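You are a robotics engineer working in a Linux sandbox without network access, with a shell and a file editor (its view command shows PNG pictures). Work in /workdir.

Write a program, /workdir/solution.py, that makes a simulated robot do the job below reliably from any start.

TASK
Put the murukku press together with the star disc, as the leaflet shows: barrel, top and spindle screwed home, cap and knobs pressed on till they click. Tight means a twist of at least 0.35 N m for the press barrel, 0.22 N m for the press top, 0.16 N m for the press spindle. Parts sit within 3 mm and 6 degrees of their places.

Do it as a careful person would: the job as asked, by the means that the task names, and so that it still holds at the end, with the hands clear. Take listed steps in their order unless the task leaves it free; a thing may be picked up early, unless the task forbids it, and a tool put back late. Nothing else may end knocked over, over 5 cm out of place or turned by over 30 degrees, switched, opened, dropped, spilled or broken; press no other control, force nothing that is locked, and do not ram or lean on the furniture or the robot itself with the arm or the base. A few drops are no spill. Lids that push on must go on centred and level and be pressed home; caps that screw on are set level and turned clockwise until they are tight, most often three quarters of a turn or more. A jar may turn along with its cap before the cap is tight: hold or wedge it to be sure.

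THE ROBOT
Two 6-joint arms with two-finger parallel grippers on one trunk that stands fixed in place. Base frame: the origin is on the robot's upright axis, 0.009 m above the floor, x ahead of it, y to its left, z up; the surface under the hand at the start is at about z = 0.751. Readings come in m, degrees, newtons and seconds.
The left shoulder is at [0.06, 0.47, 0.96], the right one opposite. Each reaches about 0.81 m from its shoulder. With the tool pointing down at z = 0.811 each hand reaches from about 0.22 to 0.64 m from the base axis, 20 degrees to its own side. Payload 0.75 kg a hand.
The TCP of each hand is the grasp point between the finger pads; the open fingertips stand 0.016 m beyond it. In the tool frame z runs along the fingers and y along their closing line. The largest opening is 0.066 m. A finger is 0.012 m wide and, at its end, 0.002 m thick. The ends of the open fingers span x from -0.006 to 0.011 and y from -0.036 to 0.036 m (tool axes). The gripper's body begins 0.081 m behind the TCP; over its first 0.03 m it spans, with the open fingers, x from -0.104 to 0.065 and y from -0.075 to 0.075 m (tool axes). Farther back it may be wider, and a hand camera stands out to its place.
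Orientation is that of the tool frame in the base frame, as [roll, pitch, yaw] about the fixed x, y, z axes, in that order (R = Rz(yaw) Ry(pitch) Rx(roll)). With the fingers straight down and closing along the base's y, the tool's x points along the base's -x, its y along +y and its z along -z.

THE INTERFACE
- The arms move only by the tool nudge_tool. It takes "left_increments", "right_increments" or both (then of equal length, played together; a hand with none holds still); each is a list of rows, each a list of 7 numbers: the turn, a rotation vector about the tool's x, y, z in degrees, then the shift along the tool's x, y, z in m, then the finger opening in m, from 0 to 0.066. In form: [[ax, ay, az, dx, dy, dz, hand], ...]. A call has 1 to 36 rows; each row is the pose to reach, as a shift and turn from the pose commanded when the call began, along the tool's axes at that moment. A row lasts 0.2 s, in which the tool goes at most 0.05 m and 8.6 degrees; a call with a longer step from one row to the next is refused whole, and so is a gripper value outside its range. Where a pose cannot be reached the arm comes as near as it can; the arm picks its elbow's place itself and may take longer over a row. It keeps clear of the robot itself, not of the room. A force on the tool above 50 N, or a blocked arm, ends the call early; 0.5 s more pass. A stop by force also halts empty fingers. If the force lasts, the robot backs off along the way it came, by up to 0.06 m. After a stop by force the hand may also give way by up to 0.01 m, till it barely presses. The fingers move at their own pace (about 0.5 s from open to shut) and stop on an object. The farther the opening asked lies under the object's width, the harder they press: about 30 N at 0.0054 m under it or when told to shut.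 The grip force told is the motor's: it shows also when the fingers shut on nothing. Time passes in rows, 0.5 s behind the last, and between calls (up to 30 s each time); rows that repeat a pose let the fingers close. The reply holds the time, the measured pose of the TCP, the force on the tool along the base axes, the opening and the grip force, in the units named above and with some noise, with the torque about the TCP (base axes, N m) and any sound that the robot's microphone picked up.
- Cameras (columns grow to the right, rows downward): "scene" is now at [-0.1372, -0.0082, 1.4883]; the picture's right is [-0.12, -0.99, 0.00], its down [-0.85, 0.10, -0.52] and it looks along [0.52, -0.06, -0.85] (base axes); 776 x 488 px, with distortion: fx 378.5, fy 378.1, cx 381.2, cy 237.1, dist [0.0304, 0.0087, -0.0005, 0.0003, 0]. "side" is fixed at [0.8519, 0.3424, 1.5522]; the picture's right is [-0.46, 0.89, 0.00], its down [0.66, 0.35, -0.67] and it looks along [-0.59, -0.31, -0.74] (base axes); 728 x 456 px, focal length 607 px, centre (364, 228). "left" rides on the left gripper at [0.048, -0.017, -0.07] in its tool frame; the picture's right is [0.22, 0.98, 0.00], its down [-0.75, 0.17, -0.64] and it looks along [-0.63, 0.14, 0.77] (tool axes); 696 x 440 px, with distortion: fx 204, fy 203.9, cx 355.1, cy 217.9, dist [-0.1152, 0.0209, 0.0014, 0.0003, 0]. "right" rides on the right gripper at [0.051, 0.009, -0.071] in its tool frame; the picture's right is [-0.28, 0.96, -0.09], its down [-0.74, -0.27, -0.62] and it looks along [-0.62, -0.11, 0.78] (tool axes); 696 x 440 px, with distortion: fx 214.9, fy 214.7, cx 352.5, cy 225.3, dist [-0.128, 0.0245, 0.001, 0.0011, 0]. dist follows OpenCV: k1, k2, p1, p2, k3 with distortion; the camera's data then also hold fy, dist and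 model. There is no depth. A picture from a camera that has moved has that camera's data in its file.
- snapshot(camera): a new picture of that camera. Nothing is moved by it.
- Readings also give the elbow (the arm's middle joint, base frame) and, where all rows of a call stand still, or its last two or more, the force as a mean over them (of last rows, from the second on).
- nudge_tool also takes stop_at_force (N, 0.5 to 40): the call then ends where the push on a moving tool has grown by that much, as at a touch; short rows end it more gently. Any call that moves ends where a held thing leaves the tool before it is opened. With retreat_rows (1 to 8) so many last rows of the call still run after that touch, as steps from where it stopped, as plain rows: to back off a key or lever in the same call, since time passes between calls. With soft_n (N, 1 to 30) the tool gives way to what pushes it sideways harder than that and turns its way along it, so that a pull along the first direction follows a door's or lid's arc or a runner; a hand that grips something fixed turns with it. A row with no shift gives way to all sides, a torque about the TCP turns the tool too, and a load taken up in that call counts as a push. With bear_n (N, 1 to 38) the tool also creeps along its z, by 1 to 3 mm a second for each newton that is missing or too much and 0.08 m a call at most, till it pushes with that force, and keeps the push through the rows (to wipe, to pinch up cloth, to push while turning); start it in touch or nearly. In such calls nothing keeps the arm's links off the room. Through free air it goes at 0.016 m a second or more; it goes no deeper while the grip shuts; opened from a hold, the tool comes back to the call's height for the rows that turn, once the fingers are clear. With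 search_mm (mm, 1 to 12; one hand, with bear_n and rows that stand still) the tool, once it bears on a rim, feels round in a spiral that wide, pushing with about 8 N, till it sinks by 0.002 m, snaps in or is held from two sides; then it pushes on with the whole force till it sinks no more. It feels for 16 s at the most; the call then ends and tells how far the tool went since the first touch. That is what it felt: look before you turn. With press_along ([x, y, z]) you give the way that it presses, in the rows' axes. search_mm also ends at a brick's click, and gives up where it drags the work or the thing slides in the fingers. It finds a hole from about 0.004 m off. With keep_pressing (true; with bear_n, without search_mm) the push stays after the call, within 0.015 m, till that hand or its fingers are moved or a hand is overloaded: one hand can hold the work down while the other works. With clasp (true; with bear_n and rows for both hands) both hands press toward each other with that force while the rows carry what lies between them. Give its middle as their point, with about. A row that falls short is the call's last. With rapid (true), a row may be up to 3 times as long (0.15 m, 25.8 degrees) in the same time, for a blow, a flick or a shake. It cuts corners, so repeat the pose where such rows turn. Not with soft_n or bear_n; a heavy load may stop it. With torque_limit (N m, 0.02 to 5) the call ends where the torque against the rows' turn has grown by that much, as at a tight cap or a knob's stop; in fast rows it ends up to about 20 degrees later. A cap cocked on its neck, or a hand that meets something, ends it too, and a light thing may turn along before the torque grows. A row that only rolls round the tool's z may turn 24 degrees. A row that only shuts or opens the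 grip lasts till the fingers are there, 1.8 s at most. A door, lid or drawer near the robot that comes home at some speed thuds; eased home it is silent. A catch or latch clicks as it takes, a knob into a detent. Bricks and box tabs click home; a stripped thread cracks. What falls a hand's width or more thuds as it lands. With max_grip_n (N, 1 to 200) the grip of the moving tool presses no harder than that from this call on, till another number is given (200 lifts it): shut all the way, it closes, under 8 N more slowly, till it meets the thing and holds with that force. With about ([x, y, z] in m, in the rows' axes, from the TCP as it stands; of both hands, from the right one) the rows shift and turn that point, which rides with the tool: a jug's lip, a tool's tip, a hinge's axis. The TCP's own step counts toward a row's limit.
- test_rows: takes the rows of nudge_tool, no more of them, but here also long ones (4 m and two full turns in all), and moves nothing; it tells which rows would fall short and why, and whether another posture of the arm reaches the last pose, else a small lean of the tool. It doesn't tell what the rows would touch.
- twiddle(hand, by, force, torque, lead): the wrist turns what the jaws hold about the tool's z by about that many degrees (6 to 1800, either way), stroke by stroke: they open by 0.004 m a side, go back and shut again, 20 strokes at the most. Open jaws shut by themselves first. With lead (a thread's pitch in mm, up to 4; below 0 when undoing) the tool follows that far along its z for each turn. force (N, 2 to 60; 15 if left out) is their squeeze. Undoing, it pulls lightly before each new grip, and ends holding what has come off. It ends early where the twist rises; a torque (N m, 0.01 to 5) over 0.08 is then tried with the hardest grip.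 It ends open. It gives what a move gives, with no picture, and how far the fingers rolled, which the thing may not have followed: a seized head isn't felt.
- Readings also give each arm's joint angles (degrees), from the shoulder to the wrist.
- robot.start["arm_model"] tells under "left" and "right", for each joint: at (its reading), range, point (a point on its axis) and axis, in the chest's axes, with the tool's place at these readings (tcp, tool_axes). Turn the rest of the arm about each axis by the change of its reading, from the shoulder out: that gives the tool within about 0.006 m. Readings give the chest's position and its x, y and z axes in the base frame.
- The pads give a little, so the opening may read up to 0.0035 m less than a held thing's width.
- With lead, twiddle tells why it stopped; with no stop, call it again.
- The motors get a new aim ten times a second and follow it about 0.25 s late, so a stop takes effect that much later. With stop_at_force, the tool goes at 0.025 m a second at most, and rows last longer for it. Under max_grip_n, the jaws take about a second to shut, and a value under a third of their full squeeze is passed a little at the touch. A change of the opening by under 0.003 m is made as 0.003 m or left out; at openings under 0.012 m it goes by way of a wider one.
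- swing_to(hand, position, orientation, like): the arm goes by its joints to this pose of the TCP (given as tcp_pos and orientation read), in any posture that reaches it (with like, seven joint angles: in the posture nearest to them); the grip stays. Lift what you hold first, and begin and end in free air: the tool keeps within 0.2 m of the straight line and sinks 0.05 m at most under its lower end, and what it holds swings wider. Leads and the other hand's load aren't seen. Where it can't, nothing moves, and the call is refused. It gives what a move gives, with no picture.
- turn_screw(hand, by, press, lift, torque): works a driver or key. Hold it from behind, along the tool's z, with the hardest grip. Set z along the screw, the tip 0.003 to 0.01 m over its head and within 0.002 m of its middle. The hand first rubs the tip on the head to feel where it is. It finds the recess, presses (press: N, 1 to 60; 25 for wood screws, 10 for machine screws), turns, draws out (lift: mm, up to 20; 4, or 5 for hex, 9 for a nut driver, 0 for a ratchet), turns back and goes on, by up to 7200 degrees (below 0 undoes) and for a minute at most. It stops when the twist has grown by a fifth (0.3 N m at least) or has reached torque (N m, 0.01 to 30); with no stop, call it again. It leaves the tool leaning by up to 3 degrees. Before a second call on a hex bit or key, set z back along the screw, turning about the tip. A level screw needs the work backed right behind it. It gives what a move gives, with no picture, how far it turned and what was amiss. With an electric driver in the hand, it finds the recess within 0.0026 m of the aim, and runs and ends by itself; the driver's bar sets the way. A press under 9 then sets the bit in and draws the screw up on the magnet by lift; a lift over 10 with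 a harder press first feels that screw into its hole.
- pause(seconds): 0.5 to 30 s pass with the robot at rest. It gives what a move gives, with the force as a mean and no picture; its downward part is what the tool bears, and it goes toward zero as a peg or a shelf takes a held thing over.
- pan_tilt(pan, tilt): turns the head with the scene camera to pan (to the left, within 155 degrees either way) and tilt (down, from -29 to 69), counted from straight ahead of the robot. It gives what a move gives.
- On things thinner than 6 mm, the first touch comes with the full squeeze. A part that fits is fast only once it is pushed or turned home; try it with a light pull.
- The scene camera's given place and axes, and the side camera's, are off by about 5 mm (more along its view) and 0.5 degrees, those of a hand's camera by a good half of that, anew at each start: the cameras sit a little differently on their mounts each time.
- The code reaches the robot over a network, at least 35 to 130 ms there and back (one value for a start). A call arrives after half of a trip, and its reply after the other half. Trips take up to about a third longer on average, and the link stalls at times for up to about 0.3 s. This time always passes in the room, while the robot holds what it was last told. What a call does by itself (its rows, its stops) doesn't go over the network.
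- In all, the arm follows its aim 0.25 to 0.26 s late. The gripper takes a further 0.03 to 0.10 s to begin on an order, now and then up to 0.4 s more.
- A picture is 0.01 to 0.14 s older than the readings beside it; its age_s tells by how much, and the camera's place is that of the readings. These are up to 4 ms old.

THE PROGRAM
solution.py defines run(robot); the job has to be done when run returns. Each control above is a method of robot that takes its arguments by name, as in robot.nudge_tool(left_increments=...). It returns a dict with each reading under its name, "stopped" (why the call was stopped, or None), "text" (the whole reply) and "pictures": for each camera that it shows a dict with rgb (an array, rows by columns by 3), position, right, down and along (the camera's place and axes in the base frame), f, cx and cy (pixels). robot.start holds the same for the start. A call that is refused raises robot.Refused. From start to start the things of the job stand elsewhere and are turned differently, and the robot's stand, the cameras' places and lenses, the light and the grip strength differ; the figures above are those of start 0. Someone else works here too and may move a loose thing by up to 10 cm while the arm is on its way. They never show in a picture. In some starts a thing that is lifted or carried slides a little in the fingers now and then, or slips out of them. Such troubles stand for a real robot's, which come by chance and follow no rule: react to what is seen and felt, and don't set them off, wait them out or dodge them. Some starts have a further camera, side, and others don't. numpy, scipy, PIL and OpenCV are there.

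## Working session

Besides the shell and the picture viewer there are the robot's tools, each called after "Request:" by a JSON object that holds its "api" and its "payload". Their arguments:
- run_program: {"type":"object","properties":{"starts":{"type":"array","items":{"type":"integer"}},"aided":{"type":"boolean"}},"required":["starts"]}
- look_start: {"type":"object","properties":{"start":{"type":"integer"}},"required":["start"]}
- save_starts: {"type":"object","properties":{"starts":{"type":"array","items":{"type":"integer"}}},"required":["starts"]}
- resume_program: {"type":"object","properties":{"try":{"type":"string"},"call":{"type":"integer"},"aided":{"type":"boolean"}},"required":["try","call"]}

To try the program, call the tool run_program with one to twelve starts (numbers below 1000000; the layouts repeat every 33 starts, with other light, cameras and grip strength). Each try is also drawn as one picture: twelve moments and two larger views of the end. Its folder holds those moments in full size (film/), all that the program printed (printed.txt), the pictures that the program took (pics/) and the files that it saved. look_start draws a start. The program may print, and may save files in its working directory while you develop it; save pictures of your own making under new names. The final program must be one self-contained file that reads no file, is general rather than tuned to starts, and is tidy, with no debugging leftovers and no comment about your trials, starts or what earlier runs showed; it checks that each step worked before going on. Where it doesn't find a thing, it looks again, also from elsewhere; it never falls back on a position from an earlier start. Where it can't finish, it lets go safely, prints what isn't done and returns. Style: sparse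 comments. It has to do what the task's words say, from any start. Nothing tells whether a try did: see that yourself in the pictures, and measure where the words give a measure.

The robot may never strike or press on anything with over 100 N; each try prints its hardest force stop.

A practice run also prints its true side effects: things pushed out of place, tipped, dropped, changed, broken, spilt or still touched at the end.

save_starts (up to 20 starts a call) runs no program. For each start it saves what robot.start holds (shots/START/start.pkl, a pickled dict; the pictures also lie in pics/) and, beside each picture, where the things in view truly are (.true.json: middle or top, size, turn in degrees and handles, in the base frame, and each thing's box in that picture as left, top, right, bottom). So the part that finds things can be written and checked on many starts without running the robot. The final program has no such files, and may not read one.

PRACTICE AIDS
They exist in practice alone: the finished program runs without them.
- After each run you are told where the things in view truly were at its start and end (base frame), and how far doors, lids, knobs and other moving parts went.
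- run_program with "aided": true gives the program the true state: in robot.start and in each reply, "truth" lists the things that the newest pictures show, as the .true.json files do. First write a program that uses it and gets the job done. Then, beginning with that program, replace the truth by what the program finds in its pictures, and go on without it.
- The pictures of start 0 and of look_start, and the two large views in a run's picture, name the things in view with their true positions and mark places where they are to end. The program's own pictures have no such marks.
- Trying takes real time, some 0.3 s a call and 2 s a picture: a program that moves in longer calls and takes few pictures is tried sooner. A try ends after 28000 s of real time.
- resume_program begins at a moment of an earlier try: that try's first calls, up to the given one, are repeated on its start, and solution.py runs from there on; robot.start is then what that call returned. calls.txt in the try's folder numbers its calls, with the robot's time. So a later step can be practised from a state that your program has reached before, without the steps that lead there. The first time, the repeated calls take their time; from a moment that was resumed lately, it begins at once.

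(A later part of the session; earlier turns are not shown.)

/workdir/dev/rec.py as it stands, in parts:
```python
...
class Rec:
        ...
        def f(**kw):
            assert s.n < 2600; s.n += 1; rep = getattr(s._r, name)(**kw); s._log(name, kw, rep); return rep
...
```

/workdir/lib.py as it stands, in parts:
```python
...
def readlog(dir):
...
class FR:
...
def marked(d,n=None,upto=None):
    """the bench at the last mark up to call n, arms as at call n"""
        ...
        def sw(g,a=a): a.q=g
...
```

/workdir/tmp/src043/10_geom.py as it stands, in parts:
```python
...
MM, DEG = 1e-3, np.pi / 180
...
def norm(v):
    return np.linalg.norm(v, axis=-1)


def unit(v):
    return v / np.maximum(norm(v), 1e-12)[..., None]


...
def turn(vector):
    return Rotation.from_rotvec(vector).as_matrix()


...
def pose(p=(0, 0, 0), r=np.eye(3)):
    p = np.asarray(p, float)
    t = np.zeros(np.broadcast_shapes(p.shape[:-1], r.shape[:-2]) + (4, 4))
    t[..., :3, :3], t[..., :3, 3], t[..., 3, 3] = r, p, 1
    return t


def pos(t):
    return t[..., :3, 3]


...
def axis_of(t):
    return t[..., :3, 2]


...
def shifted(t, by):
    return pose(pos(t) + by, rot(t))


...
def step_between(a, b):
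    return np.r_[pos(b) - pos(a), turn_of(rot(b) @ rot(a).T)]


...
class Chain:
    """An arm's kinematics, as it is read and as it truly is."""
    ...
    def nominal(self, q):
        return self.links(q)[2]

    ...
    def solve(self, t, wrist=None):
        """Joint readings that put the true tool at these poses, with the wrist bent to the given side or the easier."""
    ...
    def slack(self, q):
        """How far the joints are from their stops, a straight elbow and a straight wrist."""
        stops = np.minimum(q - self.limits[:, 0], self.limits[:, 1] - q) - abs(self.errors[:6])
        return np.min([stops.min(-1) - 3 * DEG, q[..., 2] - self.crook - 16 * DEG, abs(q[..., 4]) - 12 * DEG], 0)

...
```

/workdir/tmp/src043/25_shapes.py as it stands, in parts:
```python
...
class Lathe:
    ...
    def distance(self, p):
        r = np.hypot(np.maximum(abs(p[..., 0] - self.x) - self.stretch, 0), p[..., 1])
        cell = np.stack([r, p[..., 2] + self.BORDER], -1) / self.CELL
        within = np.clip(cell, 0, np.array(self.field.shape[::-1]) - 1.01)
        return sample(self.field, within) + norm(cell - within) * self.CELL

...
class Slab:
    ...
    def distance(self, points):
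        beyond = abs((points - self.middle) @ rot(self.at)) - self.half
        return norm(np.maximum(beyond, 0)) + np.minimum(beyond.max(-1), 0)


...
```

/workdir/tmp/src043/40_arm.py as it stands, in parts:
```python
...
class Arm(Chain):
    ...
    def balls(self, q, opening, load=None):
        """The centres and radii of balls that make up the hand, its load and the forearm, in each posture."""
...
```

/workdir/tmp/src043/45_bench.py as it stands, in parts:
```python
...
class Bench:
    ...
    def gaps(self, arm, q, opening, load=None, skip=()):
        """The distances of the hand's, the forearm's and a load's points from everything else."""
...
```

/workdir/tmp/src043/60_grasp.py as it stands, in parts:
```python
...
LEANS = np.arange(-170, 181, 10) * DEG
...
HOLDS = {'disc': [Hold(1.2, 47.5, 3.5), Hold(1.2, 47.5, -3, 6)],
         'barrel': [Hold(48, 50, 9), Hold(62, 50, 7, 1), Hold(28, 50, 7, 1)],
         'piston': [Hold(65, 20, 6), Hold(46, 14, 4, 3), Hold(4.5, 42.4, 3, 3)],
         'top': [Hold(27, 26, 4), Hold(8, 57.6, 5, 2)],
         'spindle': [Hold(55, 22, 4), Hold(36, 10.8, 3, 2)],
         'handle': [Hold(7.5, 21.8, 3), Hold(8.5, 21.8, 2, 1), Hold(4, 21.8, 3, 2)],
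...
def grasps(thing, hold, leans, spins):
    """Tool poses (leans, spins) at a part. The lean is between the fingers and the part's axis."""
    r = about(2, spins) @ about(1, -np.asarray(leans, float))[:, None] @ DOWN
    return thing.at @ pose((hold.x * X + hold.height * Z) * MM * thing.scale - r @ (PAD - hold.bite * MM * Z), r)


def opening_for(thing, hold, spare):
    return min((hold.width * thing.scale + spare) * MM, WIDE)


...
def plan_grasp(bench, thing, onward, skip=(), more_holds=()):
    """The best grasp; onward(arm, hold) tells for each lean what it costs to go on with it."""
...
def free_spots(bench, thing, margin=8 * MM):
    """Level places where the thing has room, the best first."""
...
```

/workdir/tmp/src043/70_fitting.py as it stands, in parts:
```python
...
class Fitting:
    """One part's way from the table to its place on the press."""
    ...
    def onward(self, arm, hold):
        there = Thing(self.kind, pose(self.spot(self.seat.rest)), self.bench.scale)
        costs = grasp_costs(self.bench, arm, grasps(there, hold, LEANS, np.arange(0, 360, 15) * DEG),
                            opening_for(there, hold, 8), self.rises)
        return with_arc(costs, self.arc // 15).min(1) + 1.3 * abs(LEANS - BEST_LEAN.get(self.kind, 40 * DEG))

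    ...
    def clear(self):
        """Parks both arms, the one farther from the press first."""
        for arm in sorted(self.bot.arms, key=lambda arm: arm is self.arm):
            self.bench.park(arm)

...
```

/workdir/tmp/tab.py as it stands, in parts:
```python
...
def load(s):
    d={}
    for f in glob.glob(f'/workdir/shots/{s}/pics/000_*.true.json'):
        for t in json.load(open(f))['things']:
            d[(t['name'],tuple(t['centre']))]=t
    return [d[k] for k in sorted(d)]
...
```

View /workdir/tmp/a.png

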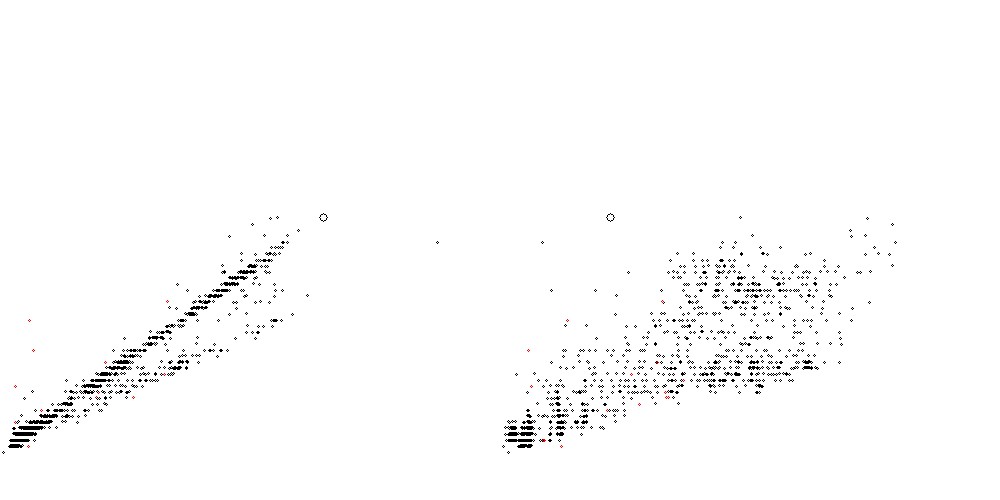

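```bash
cd /workdir && sed -n '875,879p' runs/043_start29/calls.txt | cut -c1-150; cat > tmp/b14.py <<'E'
from lib import *
R,N=pickle.load(open('tmp/sw.pkl','rb'))
m=(R[:,5]>0)&(R[:,4]==0); dq=abs(R[:,7:])
for j in range(6):
    k=m&(dq[:,j]>30)&(dq[:,j]>1.7*np.delete(dq,j,1).max(1))
    if k.sum()>3: print(j,k.sum(),np.median((R[k,0]-.8)/dq[k,j]))
ex=R[:,0]-.8-(dq*[.0198,.0198,.0198,.0198,.0198,.0128]).max(1)
print(m.sum(),np.percentile(ex[m],[1,10,50,90,97,99]))
for i in np.flatnonzero(m&(ex>.55)):
    d,n=N[i]; L=readlog('runs/'+d); l=L[n]; h=l[2]['hand']; c=Chain(L[0][3],h); q1=np.delete(l[2]['like'],2)*c.signs*DEG; q0=q1-R[i,7:]*DEG
    T=c.nominal(np.linspace(q0,q1,40)); P=pos(T); u=unit(P[-1]-P[0]); off=norm(np.cross(P-P[0],u)).max()
    print(d,n,h[0],'+%.1f'%ex[i],np.int32(q0/DEG),np.int32(q1/DEG),'off %.2f sink %.3f'%(off,min(P[0,2],P[-1,2])-P[:,2].min()),[x for x in l[3]['text'].split('\n') if ':' not in x or x.split(':')[0].split('_')[0] not in ('left','right','clock','chest position','chest axes','head pan, tilt')])
E
./py tmp/b14.py
```

```text
875 1406.3 s swing_to
876 1411.0 s swing_to
877 1412.1 s swing_to
878 1413.2 s nudge_tool
879 1416.9 s swing_to
1 4 0.01928259501685428
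2 24 0.019482927512543047
3 62 0.019449380382076636
4 111 0.01944102536999863
5 113 0.012891973577829438
1997 [-0.14 -0.09 -0.02  0.06  0.14  0.33]
039_start37 879 r +0.6 [ -7 -11 118  11  77 -22] [ -7 -23 108   0  93  -7] off 0.00 sink 0.000 ['stops so far: 1, the hardest at 50 N']
039_start37 2136 r +0.6 [ 60  57  53  14  32 -10] [70 36 61  2 41  6] off 0.01 sink 0.000 ['stops so far: 1, the hardest at 50 N']Traceback (most recent call last):
  File "/workdir/tmp/b14.py", line 10, in <module>
    d,n=N[i]; L=readlog('runs/'+d); l=L[n]; h=l[2]['hand']; c=Chain(L[0][3],h); q1=np.delete(l[2]['like'],2)*c.signs*DEG; q0=q1-R[i,7:]*DEG
                                              ~~~~^^^^^^^^
KeyError: 'hand'
```

```bash
cd /workdir && sed -i 's/l=L\[n\];/l=[x for x in L if x[0]==n][0];/; s/,\[x for x in l\[3\]\[.text.\].*$/)/' tmp/b14.py && ./py tmp/b14.py | tail -n +7; grep -n "refus" runs/043_start29/calls.txt | head -3; cat > tmp/b15.py <<'E'
from lib import *
import glob
for d in sorted(glob.glob('runs/04[2-3]_start*')):
    try: L=readlog(d)
    except Exception: continue
    ns={l[0] for l in L}; print(d[5:],[n for n in range(max(ns)) if n not in ns],end=' ')
E
./py tmp/b15.py
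```

```text
039_start37 879 r +0.6 [ 47  45  71  45  36 -60] [ 47  33  60  34  51 -45] off 0.01 sink 0.000
039_start37 2136 r +0.6 [ 60  53  55  13  32 -10] [70 33 64  2 40  6] off 0.01 sink 0.000
041_start36 387 l +0.6 [-40  25  96  34  93  41] [-68  27  78  55  48 -73] off 0.05 sink 0.001
041_start36 1237 r +0.7 [ 10  12 119  23  83  26] [ 61  33 101 -48  73 138] off 0.05 sink 0.002
041_start50 693 l +0.7 [-32  55  38  85 -63 -83] [  7 -23 108   0  93   7] off 0.33 sink 0.000
041_start51 1137 l +0.6 [-34  37  78  90 -74  89] [  7 -23 108   0  93   6] off 0.31 sink 0.000
042_start34 146 l +1.2 [-41   6 130  69  47  62] [-63  23  80  44  60 -77] off 0.03 sink 0.000
042_start50 1174 r +0.8 [ 45  33  46 -26  58  34] [ 22  37  51  71  63 -82] off 0.03 sink 0.053
042_start78 188 l +0.8 [-37  25  87 120 -49 -91] [  7 -23 108   0  93   7] off 0.29 sink 0.000
042_start80 140 l +0.6 [-17  -7 135 108 -17  84] [  7 -23 107   0  93   6] off 0.16 sink 0.000
043_start22 449 r +1.3 [ -2  27 107  49  53  64] [ 30  41  38  53 101 -86] off 0.07 sink 0.000
043_start29 877 r +1.3 [ 50  12 121  -5  53 153] [ 92   2 128 -97  68 -48] off 0.04 sink 0.000
042_start34 [548, 750] 042_start50 [137, 272, 528, 549, 1162, 1223, 1237] 042_start51 [140, 453, 912] 042_start52 [146, 552, 879, 884, 910] 042_start70 [161, 618, 621, 758] 042_start73 [226, 243, 649, 984] 042_start74 [148, 491] 042_start75 [142, 932] 042_start77 [139, 898, 931, 1056, 1160] 042_start78 [146, 464, 622, 627, 805] 042_start80 [158, 814, 881] 042_start82 [143, 163] 043_start20 [421, 1057] 043_start21 [140, 706, 776] 043_start22 [599, 701] 043_start23 [485, 714, 733, 878] 043_start24 [142, 829, 933] 043_start26 [847] 043_start27 [] 043_start28 [142, 566, 764] 043_start29 [811, 895, 992, 1163, 1196] 043_start30 [148, 729] 043_start31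 [606] 
```

```bash
cd /workdir && cat > tmp/b16.py <<'E'
from lib import *
R,N=pickle.load(open('tmp/sw.pkl','rb'))
m=(R[:,4]==0); dq=abs(R[:,7:]); LL={}
def log(d):
    if d not in LL: LL.clear(); LL[d]={x[0]:x for x in readlog('runs/'+d)}
    return LL[d]
ex=R[:,0]-.8-(dq*[.0198,.0198,.0198,.0198,.0198,.0128]).max(1)
for i in np.flatnonzero(m&(R[:,5]>0)&(dq[:,5]>90)&(dq[:,5]>1.4*dq[:,:5].max(1))):
    d,n=N[i]; l=log(d)[n]; h=l[2]['hand']
    if l[3][h+'_gripper_force']>10: print(d,n,h[0],'%.1f'%ex[i],np.int32(R[i,7:]),round(R[i,3]))
E
./py tmp/b16.py
```

```text
039_start40 575 r 0.0 [ -24  -41   -8   19   42 -122] 87
039_start49 963 r 0.1 [ -18   -5  -40   67   10 -114] 54
039_start8 651 r 0.0 [-16 -12 -34  -9  29 116] 126
040_start10 112 l 0.2 [ 50 -47   5 -25  34 122] 65
040_start13 779 r -0.1 [-29 -64  51 -58  -4  97] 138
040_start15 395 r 0.1 [ 10 -24  14 -50  22 115] 95
040_start19 111 l -0.1 [ 55 -50   9 -27  42 106] 46
040_start41 786 r 0.0 [ -23  -25   15   46   29 -113] 79
040_start41 1116 r -0.1 [-45 -36 -21 -21  46 123] 154
040_start41 1204 r -0.0 [ 16   8 -53 -36  21 183] 159
040_start42 112 l -0.0 [ 52 -50   9 -25  36 109] 50
040_start43 112 l -0.0 [ 51 -52  19 -19  31  93] 39
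040_start44 112 l -0.0 [ 47 -34 -15  -8  43 133] 81
040_start45 221 l -0.0 [ -5 -16 -41  58  53  95] 151
040_start46 334 r 0.0 [ -10  -10   13    0   -5 -273] 263
040_start47 866 r -0.1 [ -29  -59   23    2   48 -107] 77
041_start33 112 l 0.0 [ 55 -48   8  -5  32 124] 67
041_start34 113 l 0.1 [ 48 -46  10  -9  34  96] 45
041_start35 254 l 0.0 [ 43 -43   8 -22  31 108] 60
041_start35 919 r 0.1 [ -7  -2 -41  44  17 -97] 63
041_start36 387 l 0.6 [ -28    2  -17   21  -45 -114] 126
041_start36 727 r 0.2 [  22    3    0    2  -56 -114] 147
041_start36 1237 r 0.7 [ 51  21 -18 -71 -10 112] 115
041_start39 113 l -0.0 [ 49 -49  13  -9  31 105] 52
041_start48 315 r 0.0 [ 10 -24  14 -51  23 117] 96
041_start50 112 l 0.0 [ 63 -56  17 -39  44  91] 45
041_start51 1106 r 0.1 [  -8   43  -24    1  -23 -192] 188
041_start51 1334 r 0.0 [-30 -37   2 -24  30 106] 126
041_start51 1406 r 0.1 [ 36 -30  43  10 -16 134] 100
041_start51 1424 r 0.1 [ 20  -9 -21 -66  17 154] 105
042_start34 146 l 1.2 [ -22   17  -50  -25   12 -140] 163
042_start50 1019 r 0.1 [ 23   6  22  -2 -36 127] 103
042_start73 109 l 0.0 [  40  -49    5   25   38 -108] 135
042_start74 360 r 0.0 [ -23  -25   15   47   29 -114] 79
042_start74 689 r -0.1 [ -6   2 -35  -7  15 138] 142
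042_start80 760 r -0.0 [  6 -19  -2  30  12 -95] 89
043_start20 550 r 0.0 [-16 -41  12 -22  27  90] 100
043_start20 623 r -0.1 [  22  -31   37  -18  -20 -135] 164
043_start20 627 r 0.0 [ 31  36 -31 -18  10 131] 96
043_start20 704 r -0.1 [ 16  -2  -2  36  -4 116] 113
043_start20 792 r 0.0 [ -17   15  -50    8   16 -130] 113
043_start21 318 r -0.1 [ -27  -23   11   37   24 -142] 108
043_start21 455 r 0.4 [ 27 -20  -5 -10  16 176] 164
043_start22 449 r 1.3 [  33   13  -68    4   48 -150] 217
043_start26 150 l 0.1 [ -37   24  -53   58   -4 -107] 45
043_start29 877 r 1.3 [  42  -10    7  -91   15 -202] 290
043_start30 412 r 0.1 [-12 -30  50  29 -30 -92] 82
```

```bash
cd /workdir && cat > tmp/b15.py <<'E'
from lib import *
import glob
k=0
for d in sorted(glob.glob('runs/04[0-3]_start*')+glob.glob('runs/039_start*')):
    try: L={l[0]:l for l in readlog(d)}
    except Exception: continue
    for n in [n for n in range(max(L)) if n not in L]:
        if n+1 not in L or L[n+1][1]!='nudge_tool': continue
        h='left' if 'left_increments' in L[n+1][2] else 'right'; c=Chain(L[0][3],h); f=lambda r:np.delete(r[h+'_joint angles'],2)*c.signs*DEG
        p=n-1
        while p not in L or 'left_joint angles' not in L[p][3]: p-=1
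        q0=f(L[p][3]); e=n+1; T=c.nominal(q0); rows=0
        while True:
            r=np.array(L[e][2][h+'_increments']); rows+=len(r); T=T@pose(r[-1,3:6],turn(r[-1,:3]*DEG))
            if len(r)<36 or e+1 not in L or h+'_increments' not in L[e+1][2]: break
            e+=1
        q1=f(L[e][3]); s=step_between(T,c.nominal(q1)); k+=1
        txt=[x[:90] for j in range(n+1,e+1) for x in L[j][3]['text'].split('\n') if x.split(':')[0].split('_')[0] not in ('left','right','clock','chest position','chest axes','head pan, tilt','stops so far')]
        if q0[4]*q1[4]<0 or norm(s[:3])>.015 or norm(s[3:])>.06 or txt: print(d[5:],n,np.int32(q0[3:]/DEG),np.int32(q1[3:]/DEG),rows,'%.1f s'%(L[e][3]['clock']-L[p][3]['clock']),round(norm(s[:3])/MM),round(norm(s[3:])/DEG),txt)
print(k)
E
./py tmp/b15.py | cut -c1-200 | tail -50
```

```text
042_start73 226 [-29 -39 108] [ 0 93 -7] 36 7.9 s 4 2 ["right joints allow a turn about the tool's z of: [180.0, -160.0]"]
042_start73 243 [14 88 37] [ 90 -38 -65] 34 7.5 s 10 1 ["left joints allow a turn about the tool's z of: [240.0, -110.0]"]
042_start73 649 [ 7 59 41] [-70 -49  53] 30 6.8 s 11 2 ["right joints allow a turn about the tool's z of: [120.0, -230.0]"]
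042_start73 984 [-1 63 -8] [ 78 -59 -47] 33 7.4 s 3 1 ["right joints allow a turn about the tool's z of: [220.0, -120.0]"]
042_start74 148 [ -96  -17 -103] [ 34  41 -49] 35 7.8 s 8 1 ["left joints allow a turn about the tool's z of: [220.0, -120.0]"]
042_start74 491 [ 0 59 29] [-75 -53  56] 31 6.8 s 6 1 ["right joints allow a turn about the tool's z of: [120.0, -230.0]"]
042_start75 142 [ -2  78 -48] [  7 -45  -2] 33 7.3 s 3 2 ["left joints allow a turn about the tool's z of: [170.0, -170.0]"]
042_start75 932 [   0   44 -127] [106 -57 -88] 29 6.5 s 4 2 ["right joints allow a turn about the tool's z of: [260.0, -80.0]"]
042_start77 139 [-15  35 -59] [-10 -50   2] 24 5.5 s 10 2 ["left joints allow a turn about the tool's z of: [170.0, -170.0]"]
042_start77 898 [ 59  14 -89] [-43  91 112] 53 11.8 s 4 1 ["right joints allow a turn about the tool's z of: [120.0, -230.0]", "right joints allow a turn about the tool's z of: [60.0, -280.0]"]
042_start77 931 [41 72 58] [ 34  66 -43] 28 6.6 s 8 2 ["right joints allow a turn about the tool's z of: [210.0, -130.0]"]
042_start77 1056 [ 31 -22 -16] [ 29  59 -36] 24 5.8 s 14 1 ["right joints allow a turn about the tool's z of: [210.0, -130.0]"]
042_start77 1160 [ -24   36 -129] [ 36  36 -41] 25 6.0 s 5 2 ["right joints allow a turn about the tool's z of: [210.0, -130.0]"]
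042_start78 146 [ -33   65 -119] [105 -47 -73] 37 8.7 s 10 2 ["left joints allow a turn about the tool's z of: [240.0, -100.0]", "left joints allow a turn about the tool's z of: [240.0, -100.0]"]
042_start78 464 [  -5   51 -149] [-87 -51  75] 59 13.3 s 2 1 ["right joints allow a turn about the tool's z of: [180.0, -170.0]", "right joints allow a turn about the tool's z of: [100.0, -250.0]"]
042_start78 622 [-40 -38   3] [ 41  63 -55] 28 6.7 s 11 1 ["right joints allow a turn about the tool's z of: [230.0, -120.0]"]
042_start78 627 [  44   29 -125] [  41   29 -121] 6 1.9 s 8 1 ["left joints allow a turn about the tool's z of: [290.0, -50.0]"]
042_start78 805 [ -8  81 -42] [-85 -69  79] 40 9.3 s 29 3 ["right joints allow a turn about the tool's z of: [100.0, -240.0]", "right joints allow a turn about the tool's z of: [90.0, -250.0]"]
042_start80 158 [14 61 -9] [  0 -46   0] 29 6.5 s 5 1 ["left joints allow a turn about the tool's z of: [170.0, -170.0]"]
042_start80 814 [14 37 82] [-70 -53  49] 25 5.7 s 2 1 ["right joints allow a turn about the tool's z of: [120.0, -220.0]"]
042_start80 881 [ 30  31 159] [ 68 -51 -45] 54 12.6 s 5 2 ["right joints allow a turn about the tool's z of: [150.0, -190.0]", "right joints allow a turn about the tool's z of: [220.0, -130.0]"]
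042_start82 143 [-6 96 21] [-28  78  19] 36 3.1 s 267 96 ["left joints allow a turn about the tool's z of: [150.0, -190.0]", 'stopped in row 11 (left hand): the force on the tool passed its limit at 5
042_start82 163 [-29  95  10] [-38  79  15] 36 2.0 s 271 103 ["left joints allow a turn about the tool's z of: [160.0, -190.0]", 'stopped in row 5 (left hand): the force on the tool passed its limit a
043_start20 421 [ 27  39 152] [-64 -54  44] 58 13.1 s 4 2 ["right joints allow a turn about the tool's z of: [90.0, -260.0]", "right joints allow a turn about the tool's z of: [130.0, -220.0]"]
043_start20 1057 [  8  59 143] [ 98 -61 -81] 59 13.2 s 8 2 ["right joints allow a turn about the tool's z of: [170.0, -170.0]", "right joints allow a turn about the tool's z of: [250.0, -90.0]"]
043_start21 140 [12 71 -4] [  5 -27  -6] 27 6.0 s 18 2 ["left joints allow a turn about the tool's z of: [180.0, -170.0]"]
043_start21 706 [ 7 37  8] [ 88 -66 -57] 28 6.2 s 3 1 ["right joints allow a turn about the tool's z of: [230.0, -110.0]"]
043_start21 776 [ 10  27 -12] [ 97 -82 -50] 30 6.6 s 2 2 ["right joints allow a turn about the tool's z of: [220.0, -120.0]"]
043_start22 599 [ 0 93  7] [ 62 -92  85] 49 11.9 s 3 1 ["left joints allow a turn about the tool's z of: [100.0, -240.0]", "left joints allow a turn about the tool's z of: [90.0, -260.0]"]
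043_start22 701 [ -17   12 -155] [-60  77 105] 68 15.0 s 8 2 ["right joints allow a turn about the tool's z of: [180.0, -160.0]", "right joints allow a turn about the tool's z of: [70.0, -280.0]"]
043_start23 485 [  0  65 -55] [-66 -47  59] 31 7.2 s 3 1 ["right joints allow a turn about the tool's z of: [110.0, -230.0]"]
043_start23 714 [ 0 93 -7] [120 -48 -48] 38 8.8 s 11 2 ["right joints allow a turn about the tool's z of: [220.0, -120.0]", "right joints allow a turn about the tool's z of: [220.0, -120.0]"]
043_start23 733 [127 -54 -60] [-1 50  3] 35 7.6 s 17 1 ["right joints allow a turn about the tool's z of: [170.0, -180.0]"]
043_start23 878 [-13 -27   9] [ -29   54 -129] 37 9.2 s 4 1 ["right joints allow a turn about the tool's z of: [300.0, -40.0]", "right joints allow a turn about the tool's z of: [300.0, -40.0]"]
043_start24 142 [ -5  61 -66] [ -4 -32   4] 26 5.9 s 6 2 ["left joints allow a turn about the tool's z of: [170.0, -180.0]"]
043_start24 829 [   0   38 -135] [-65 -45  59] 51 11.9 s 7 1 ["right joints allow a turn about the tool's z of: [160.0, -180.0]", "right joints allow a turn about the tool's z of: [110.0, -230.0]"]
043_start24 933 [ 0 93  6] [ 70 -73  67] 44 10.2 s 2 1 ["left joints allow a turn about the tool's z of: [110.0, -230.0]", "left joints allow a turn about the tool's z of: [100.0, -240.0]"]
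043_start26 847 [-8 39 34] [-16 -73   6] 31 7.0 s 5 1 ["right joints allow a turn about the tool's z of: [160.0, -180.0]"]
043_start28 142 [68 34 83] [ 0 45  7] 25 5.6 s 22 2 ["left joints allow a turn about the tool's z of: [170.0, -180.0]"]
043_start28 566 [ 0 93  7] [129  66  12] 35 8.2 s 6 1 ["left joints allow a turn about the tool's z of: [160.0, -180.0]"]
043_start28 764 [  0  76 -49] [ 95 -43 -84] 32 8.5 s 15 3 ["right joints allow a turn about the tool's z of: [260.0, -90.0]"]
043_start29 811 [  4  50 -95] [-37 -45  26] 33 7.3 s 2 1 ["right joints allow a turn about the tool's z of: [140.0, -200.0]"]
043_start29 895 [-94  63 -63] [-2 88 16] 25 5.7 s 17 2 ["right joints allow a turn about the tool's z of: [150.0, -190.0]"]
043_start29 992 [ 4 74 85] [-84 -47  74] 33 7.3 s 4 1 ["left joints allow a turn about the tool's z of: [100.0, -250.0]"]
043_start29 1163 [16 32 52] [ 47 -62 -26] 26 6.0 s 3 1 ["left joints allow a turn about the tool's z of: [200.0, -150.0]", 'heard: thud']
043_start29 1196 [-119  -86  123] [-34  70 -40] 44 10.1 s 35 5 ["left joints allow a turn about the tool's z of: [190.0, -150.0]", "left joints allow a turn about the tool's z of: [210.0, -130.0]"]
043_start30 148 [ -3  72 -58] [ -2 -32   1] 28 6.2 s 7 1 ["left joints allow a turn about the tool's z of: [170.0, -170.0]"]
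043_start30 729 [ 0 93  7] [ 60 -58  69] 41 10.2 s 6 1 ["left joints allow a turn about the tool's z of: [110.0, -240.0]", "left joints allow a turn about the tool's z of: [100.0, -240.0]"]
043_start31 606 [ -3  84 -85] [-71 -57  42] 38 8.8 s 9 2 ["right joints allow a turn about the tool's z of: [130.0, -210.0]", "right joints allow a turn about the tool's z of: [130.0, -210.0]"]
172
```

```bash
cd /workdir && sed -n '/FOUND True 1138/,/load 1171/p' runs/043_start29/out.txt | cut -c1-100; grep "MARK handle" runs/043_start31/out.txt; cat > tmp/b17.py <<'E'
from lib import *
m=[int(l.split()[2]) for l in open('runs/043_start31/out.txt') if l.startswith('MARK handle')][0]
b=marked('043_start31',m); t=[t for t in b.loose if t.kind=='cap'][0]; print(t.middle,t.tilt/DEG,b.level,pos(b.front),[(x.kind,x.middle) for x in b.loose if norm(x.middle-t.middle)<.1],[(x.middle,x.distance(t.middle)) for x in b.boards])
arm=b.bot.arms[1]; print(arm.limits/DEG)
for hold in HOLDS['cap']:
    tools=grasps(t,hold,LEANS,np.arange(0,360,15)*DEG); sane=(axis_of(tools)[...,2]<.2)&(abs(tools[...,2,1])<.55); tools=tools[sane]
    q=arm.solve(tools); s=np.min([arm.slack(arm.solve(shifted(tools,r*Z),q[:,4])) for r in (0,.045)],0); print(hold,len(q),(s>0).sum(),s.max()/DEG,q[s.argmax()]/DEG)
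    g=b.gaps(arm,q[s>0],opening_for(t,hold,5),skip=[t]); 
    for k in np.argsort(-g.min(1))[:3]:
        P,r=arm.balls(q[s>0][k:k+1],opening_for(t,hold,5)); j=g[k].argmin(); print('  ',g[k,j]/MM,P[0,j],r[j],axis_of(tools[s>0][k]),(t.distance(P[0])-r).min()/MM)
print(plan_grasp(b,t,lambda a,h:0*LEANS).cost,len(free_spots(b,t)))
f=Fitting(b,'cap'); print([f.onward(a,HOLDS['cap'][0]).min() for a in b.bot.arms])
E
./py tmp/b17.py
```

```text
FOUND True 1138
  grasp 3.1 left (20.5 22.8 2.5) 90 False
   likeliest 1 0.29 0.317 0.284 [0.6 0.2 0.1]
   likeliest 1 0.265 0.319 0.31 [-0.8  1.  -0.1]
  grasp 3.24 left (20.5 22.8 2.5) 90 False
   likeliest 1 0.3 0.342 0.342 [-0.3  0.5 -0.1]
   likeliest 0 0.344 0.344 0.304 [-0.  -0.3 -0.2]
   at [-1.   0.1 -0.5] 17.3
   grip 1.69
   watch right 0.13 22 120 15 0.0125 1
   press 0.288 0.288 3 [ 0.3 -1.7] [0.2 0.3]
   likeliest 4 0.0975 0.272 0.192 [-7.4  2.5  2.4]
  load 1171 [ 4.1 -6.2 33.4] 25.1
MARK handle 868 clock 1298 real 2046 cpu 216 mem 324
[ 0.26 -0.37  0.76] 0.0 0.753362267693763 [ 0.23 -0.08  0.75] [('cap', array([ 0.26, -0.37,  0.76])), ('knob', array([ 0.24, -0.42,  0.77]))] [(array([0.38, 0.12, 0.76]), np.float64(0.38662294021849714)), (array([ 0.37, -0.31,  0.76]), np.float64(0.00538729809160933))]
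[[-175.  175.]
 [-104.   70.]
 [   2.  178.]
 [-175.  175.]
 [-105.  126.]
 [-175.  175.]]
Hold(height=7, width=17.6, bite=3, penalty=0, x=0) 504 363 43.53181952177712 [ 42.29  22.49 129.87 -18.49  55.53 -18.15]
   -0.8979585853174793 [ 0.27 -0.36  0.76] 0.0 [-0.48  0.16 -0.87] 2.6663374134091935
   -0.9400186135058858 [ 0.27 -0.36  0.76] 0.0 [-0.  0. -1.] 2.5461642224846286
   -1.2383751821163218 [ 0.27 -0.36  0.76] 0.0 [-0.  0. -1.] 2.5461642224846286
Hold(height=7, width=17.6, bite=1.5, penalty=1, x=0) 504 365 43.84058073620926 [ 42.36  22.31 129.73 -18.38  55.84 -18.23]
   -0.6054281299916059 [ 0.27 -0.36  0.76] 0.0 [-0.16  0.05 -0.98] 2.5536751588371924
   -0.8992519919210074 [ 0.27 -0.36  0.76] 0.0 [-0.16  0.05 -0.98] 2.5461642224846286
   -0.9400186135116589 [ 0.27 -0.36  0.76] 0.0 [-0.  0. -1.] 2.5461642224846286
Hold(height=3.5, width=17.6, bite=2, penalty=2, x=0) 504 358 43.15761500383581 [ 42.34  23.01 129.75 -18.54  55.16 -17.98]
   -1.6901287550689092 [ 0.27 -0.36  0.76] 0.0 [-0.32  0.11 -0.94] 2.5762075202157697
   -1.7656698402543358 [ 0.27 -0.36  0.76] 0.0 [-0.  0. -1.] 2.5461642224846286
   -1.81487564789419 [ 0.27 -0.36  0.76] 0.0 [-0.16  0.05 -0.98] 2.561185871350199
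inf 20
[np.float64(0.7207316414840208), np.float64(0.3889806762126643)]
```

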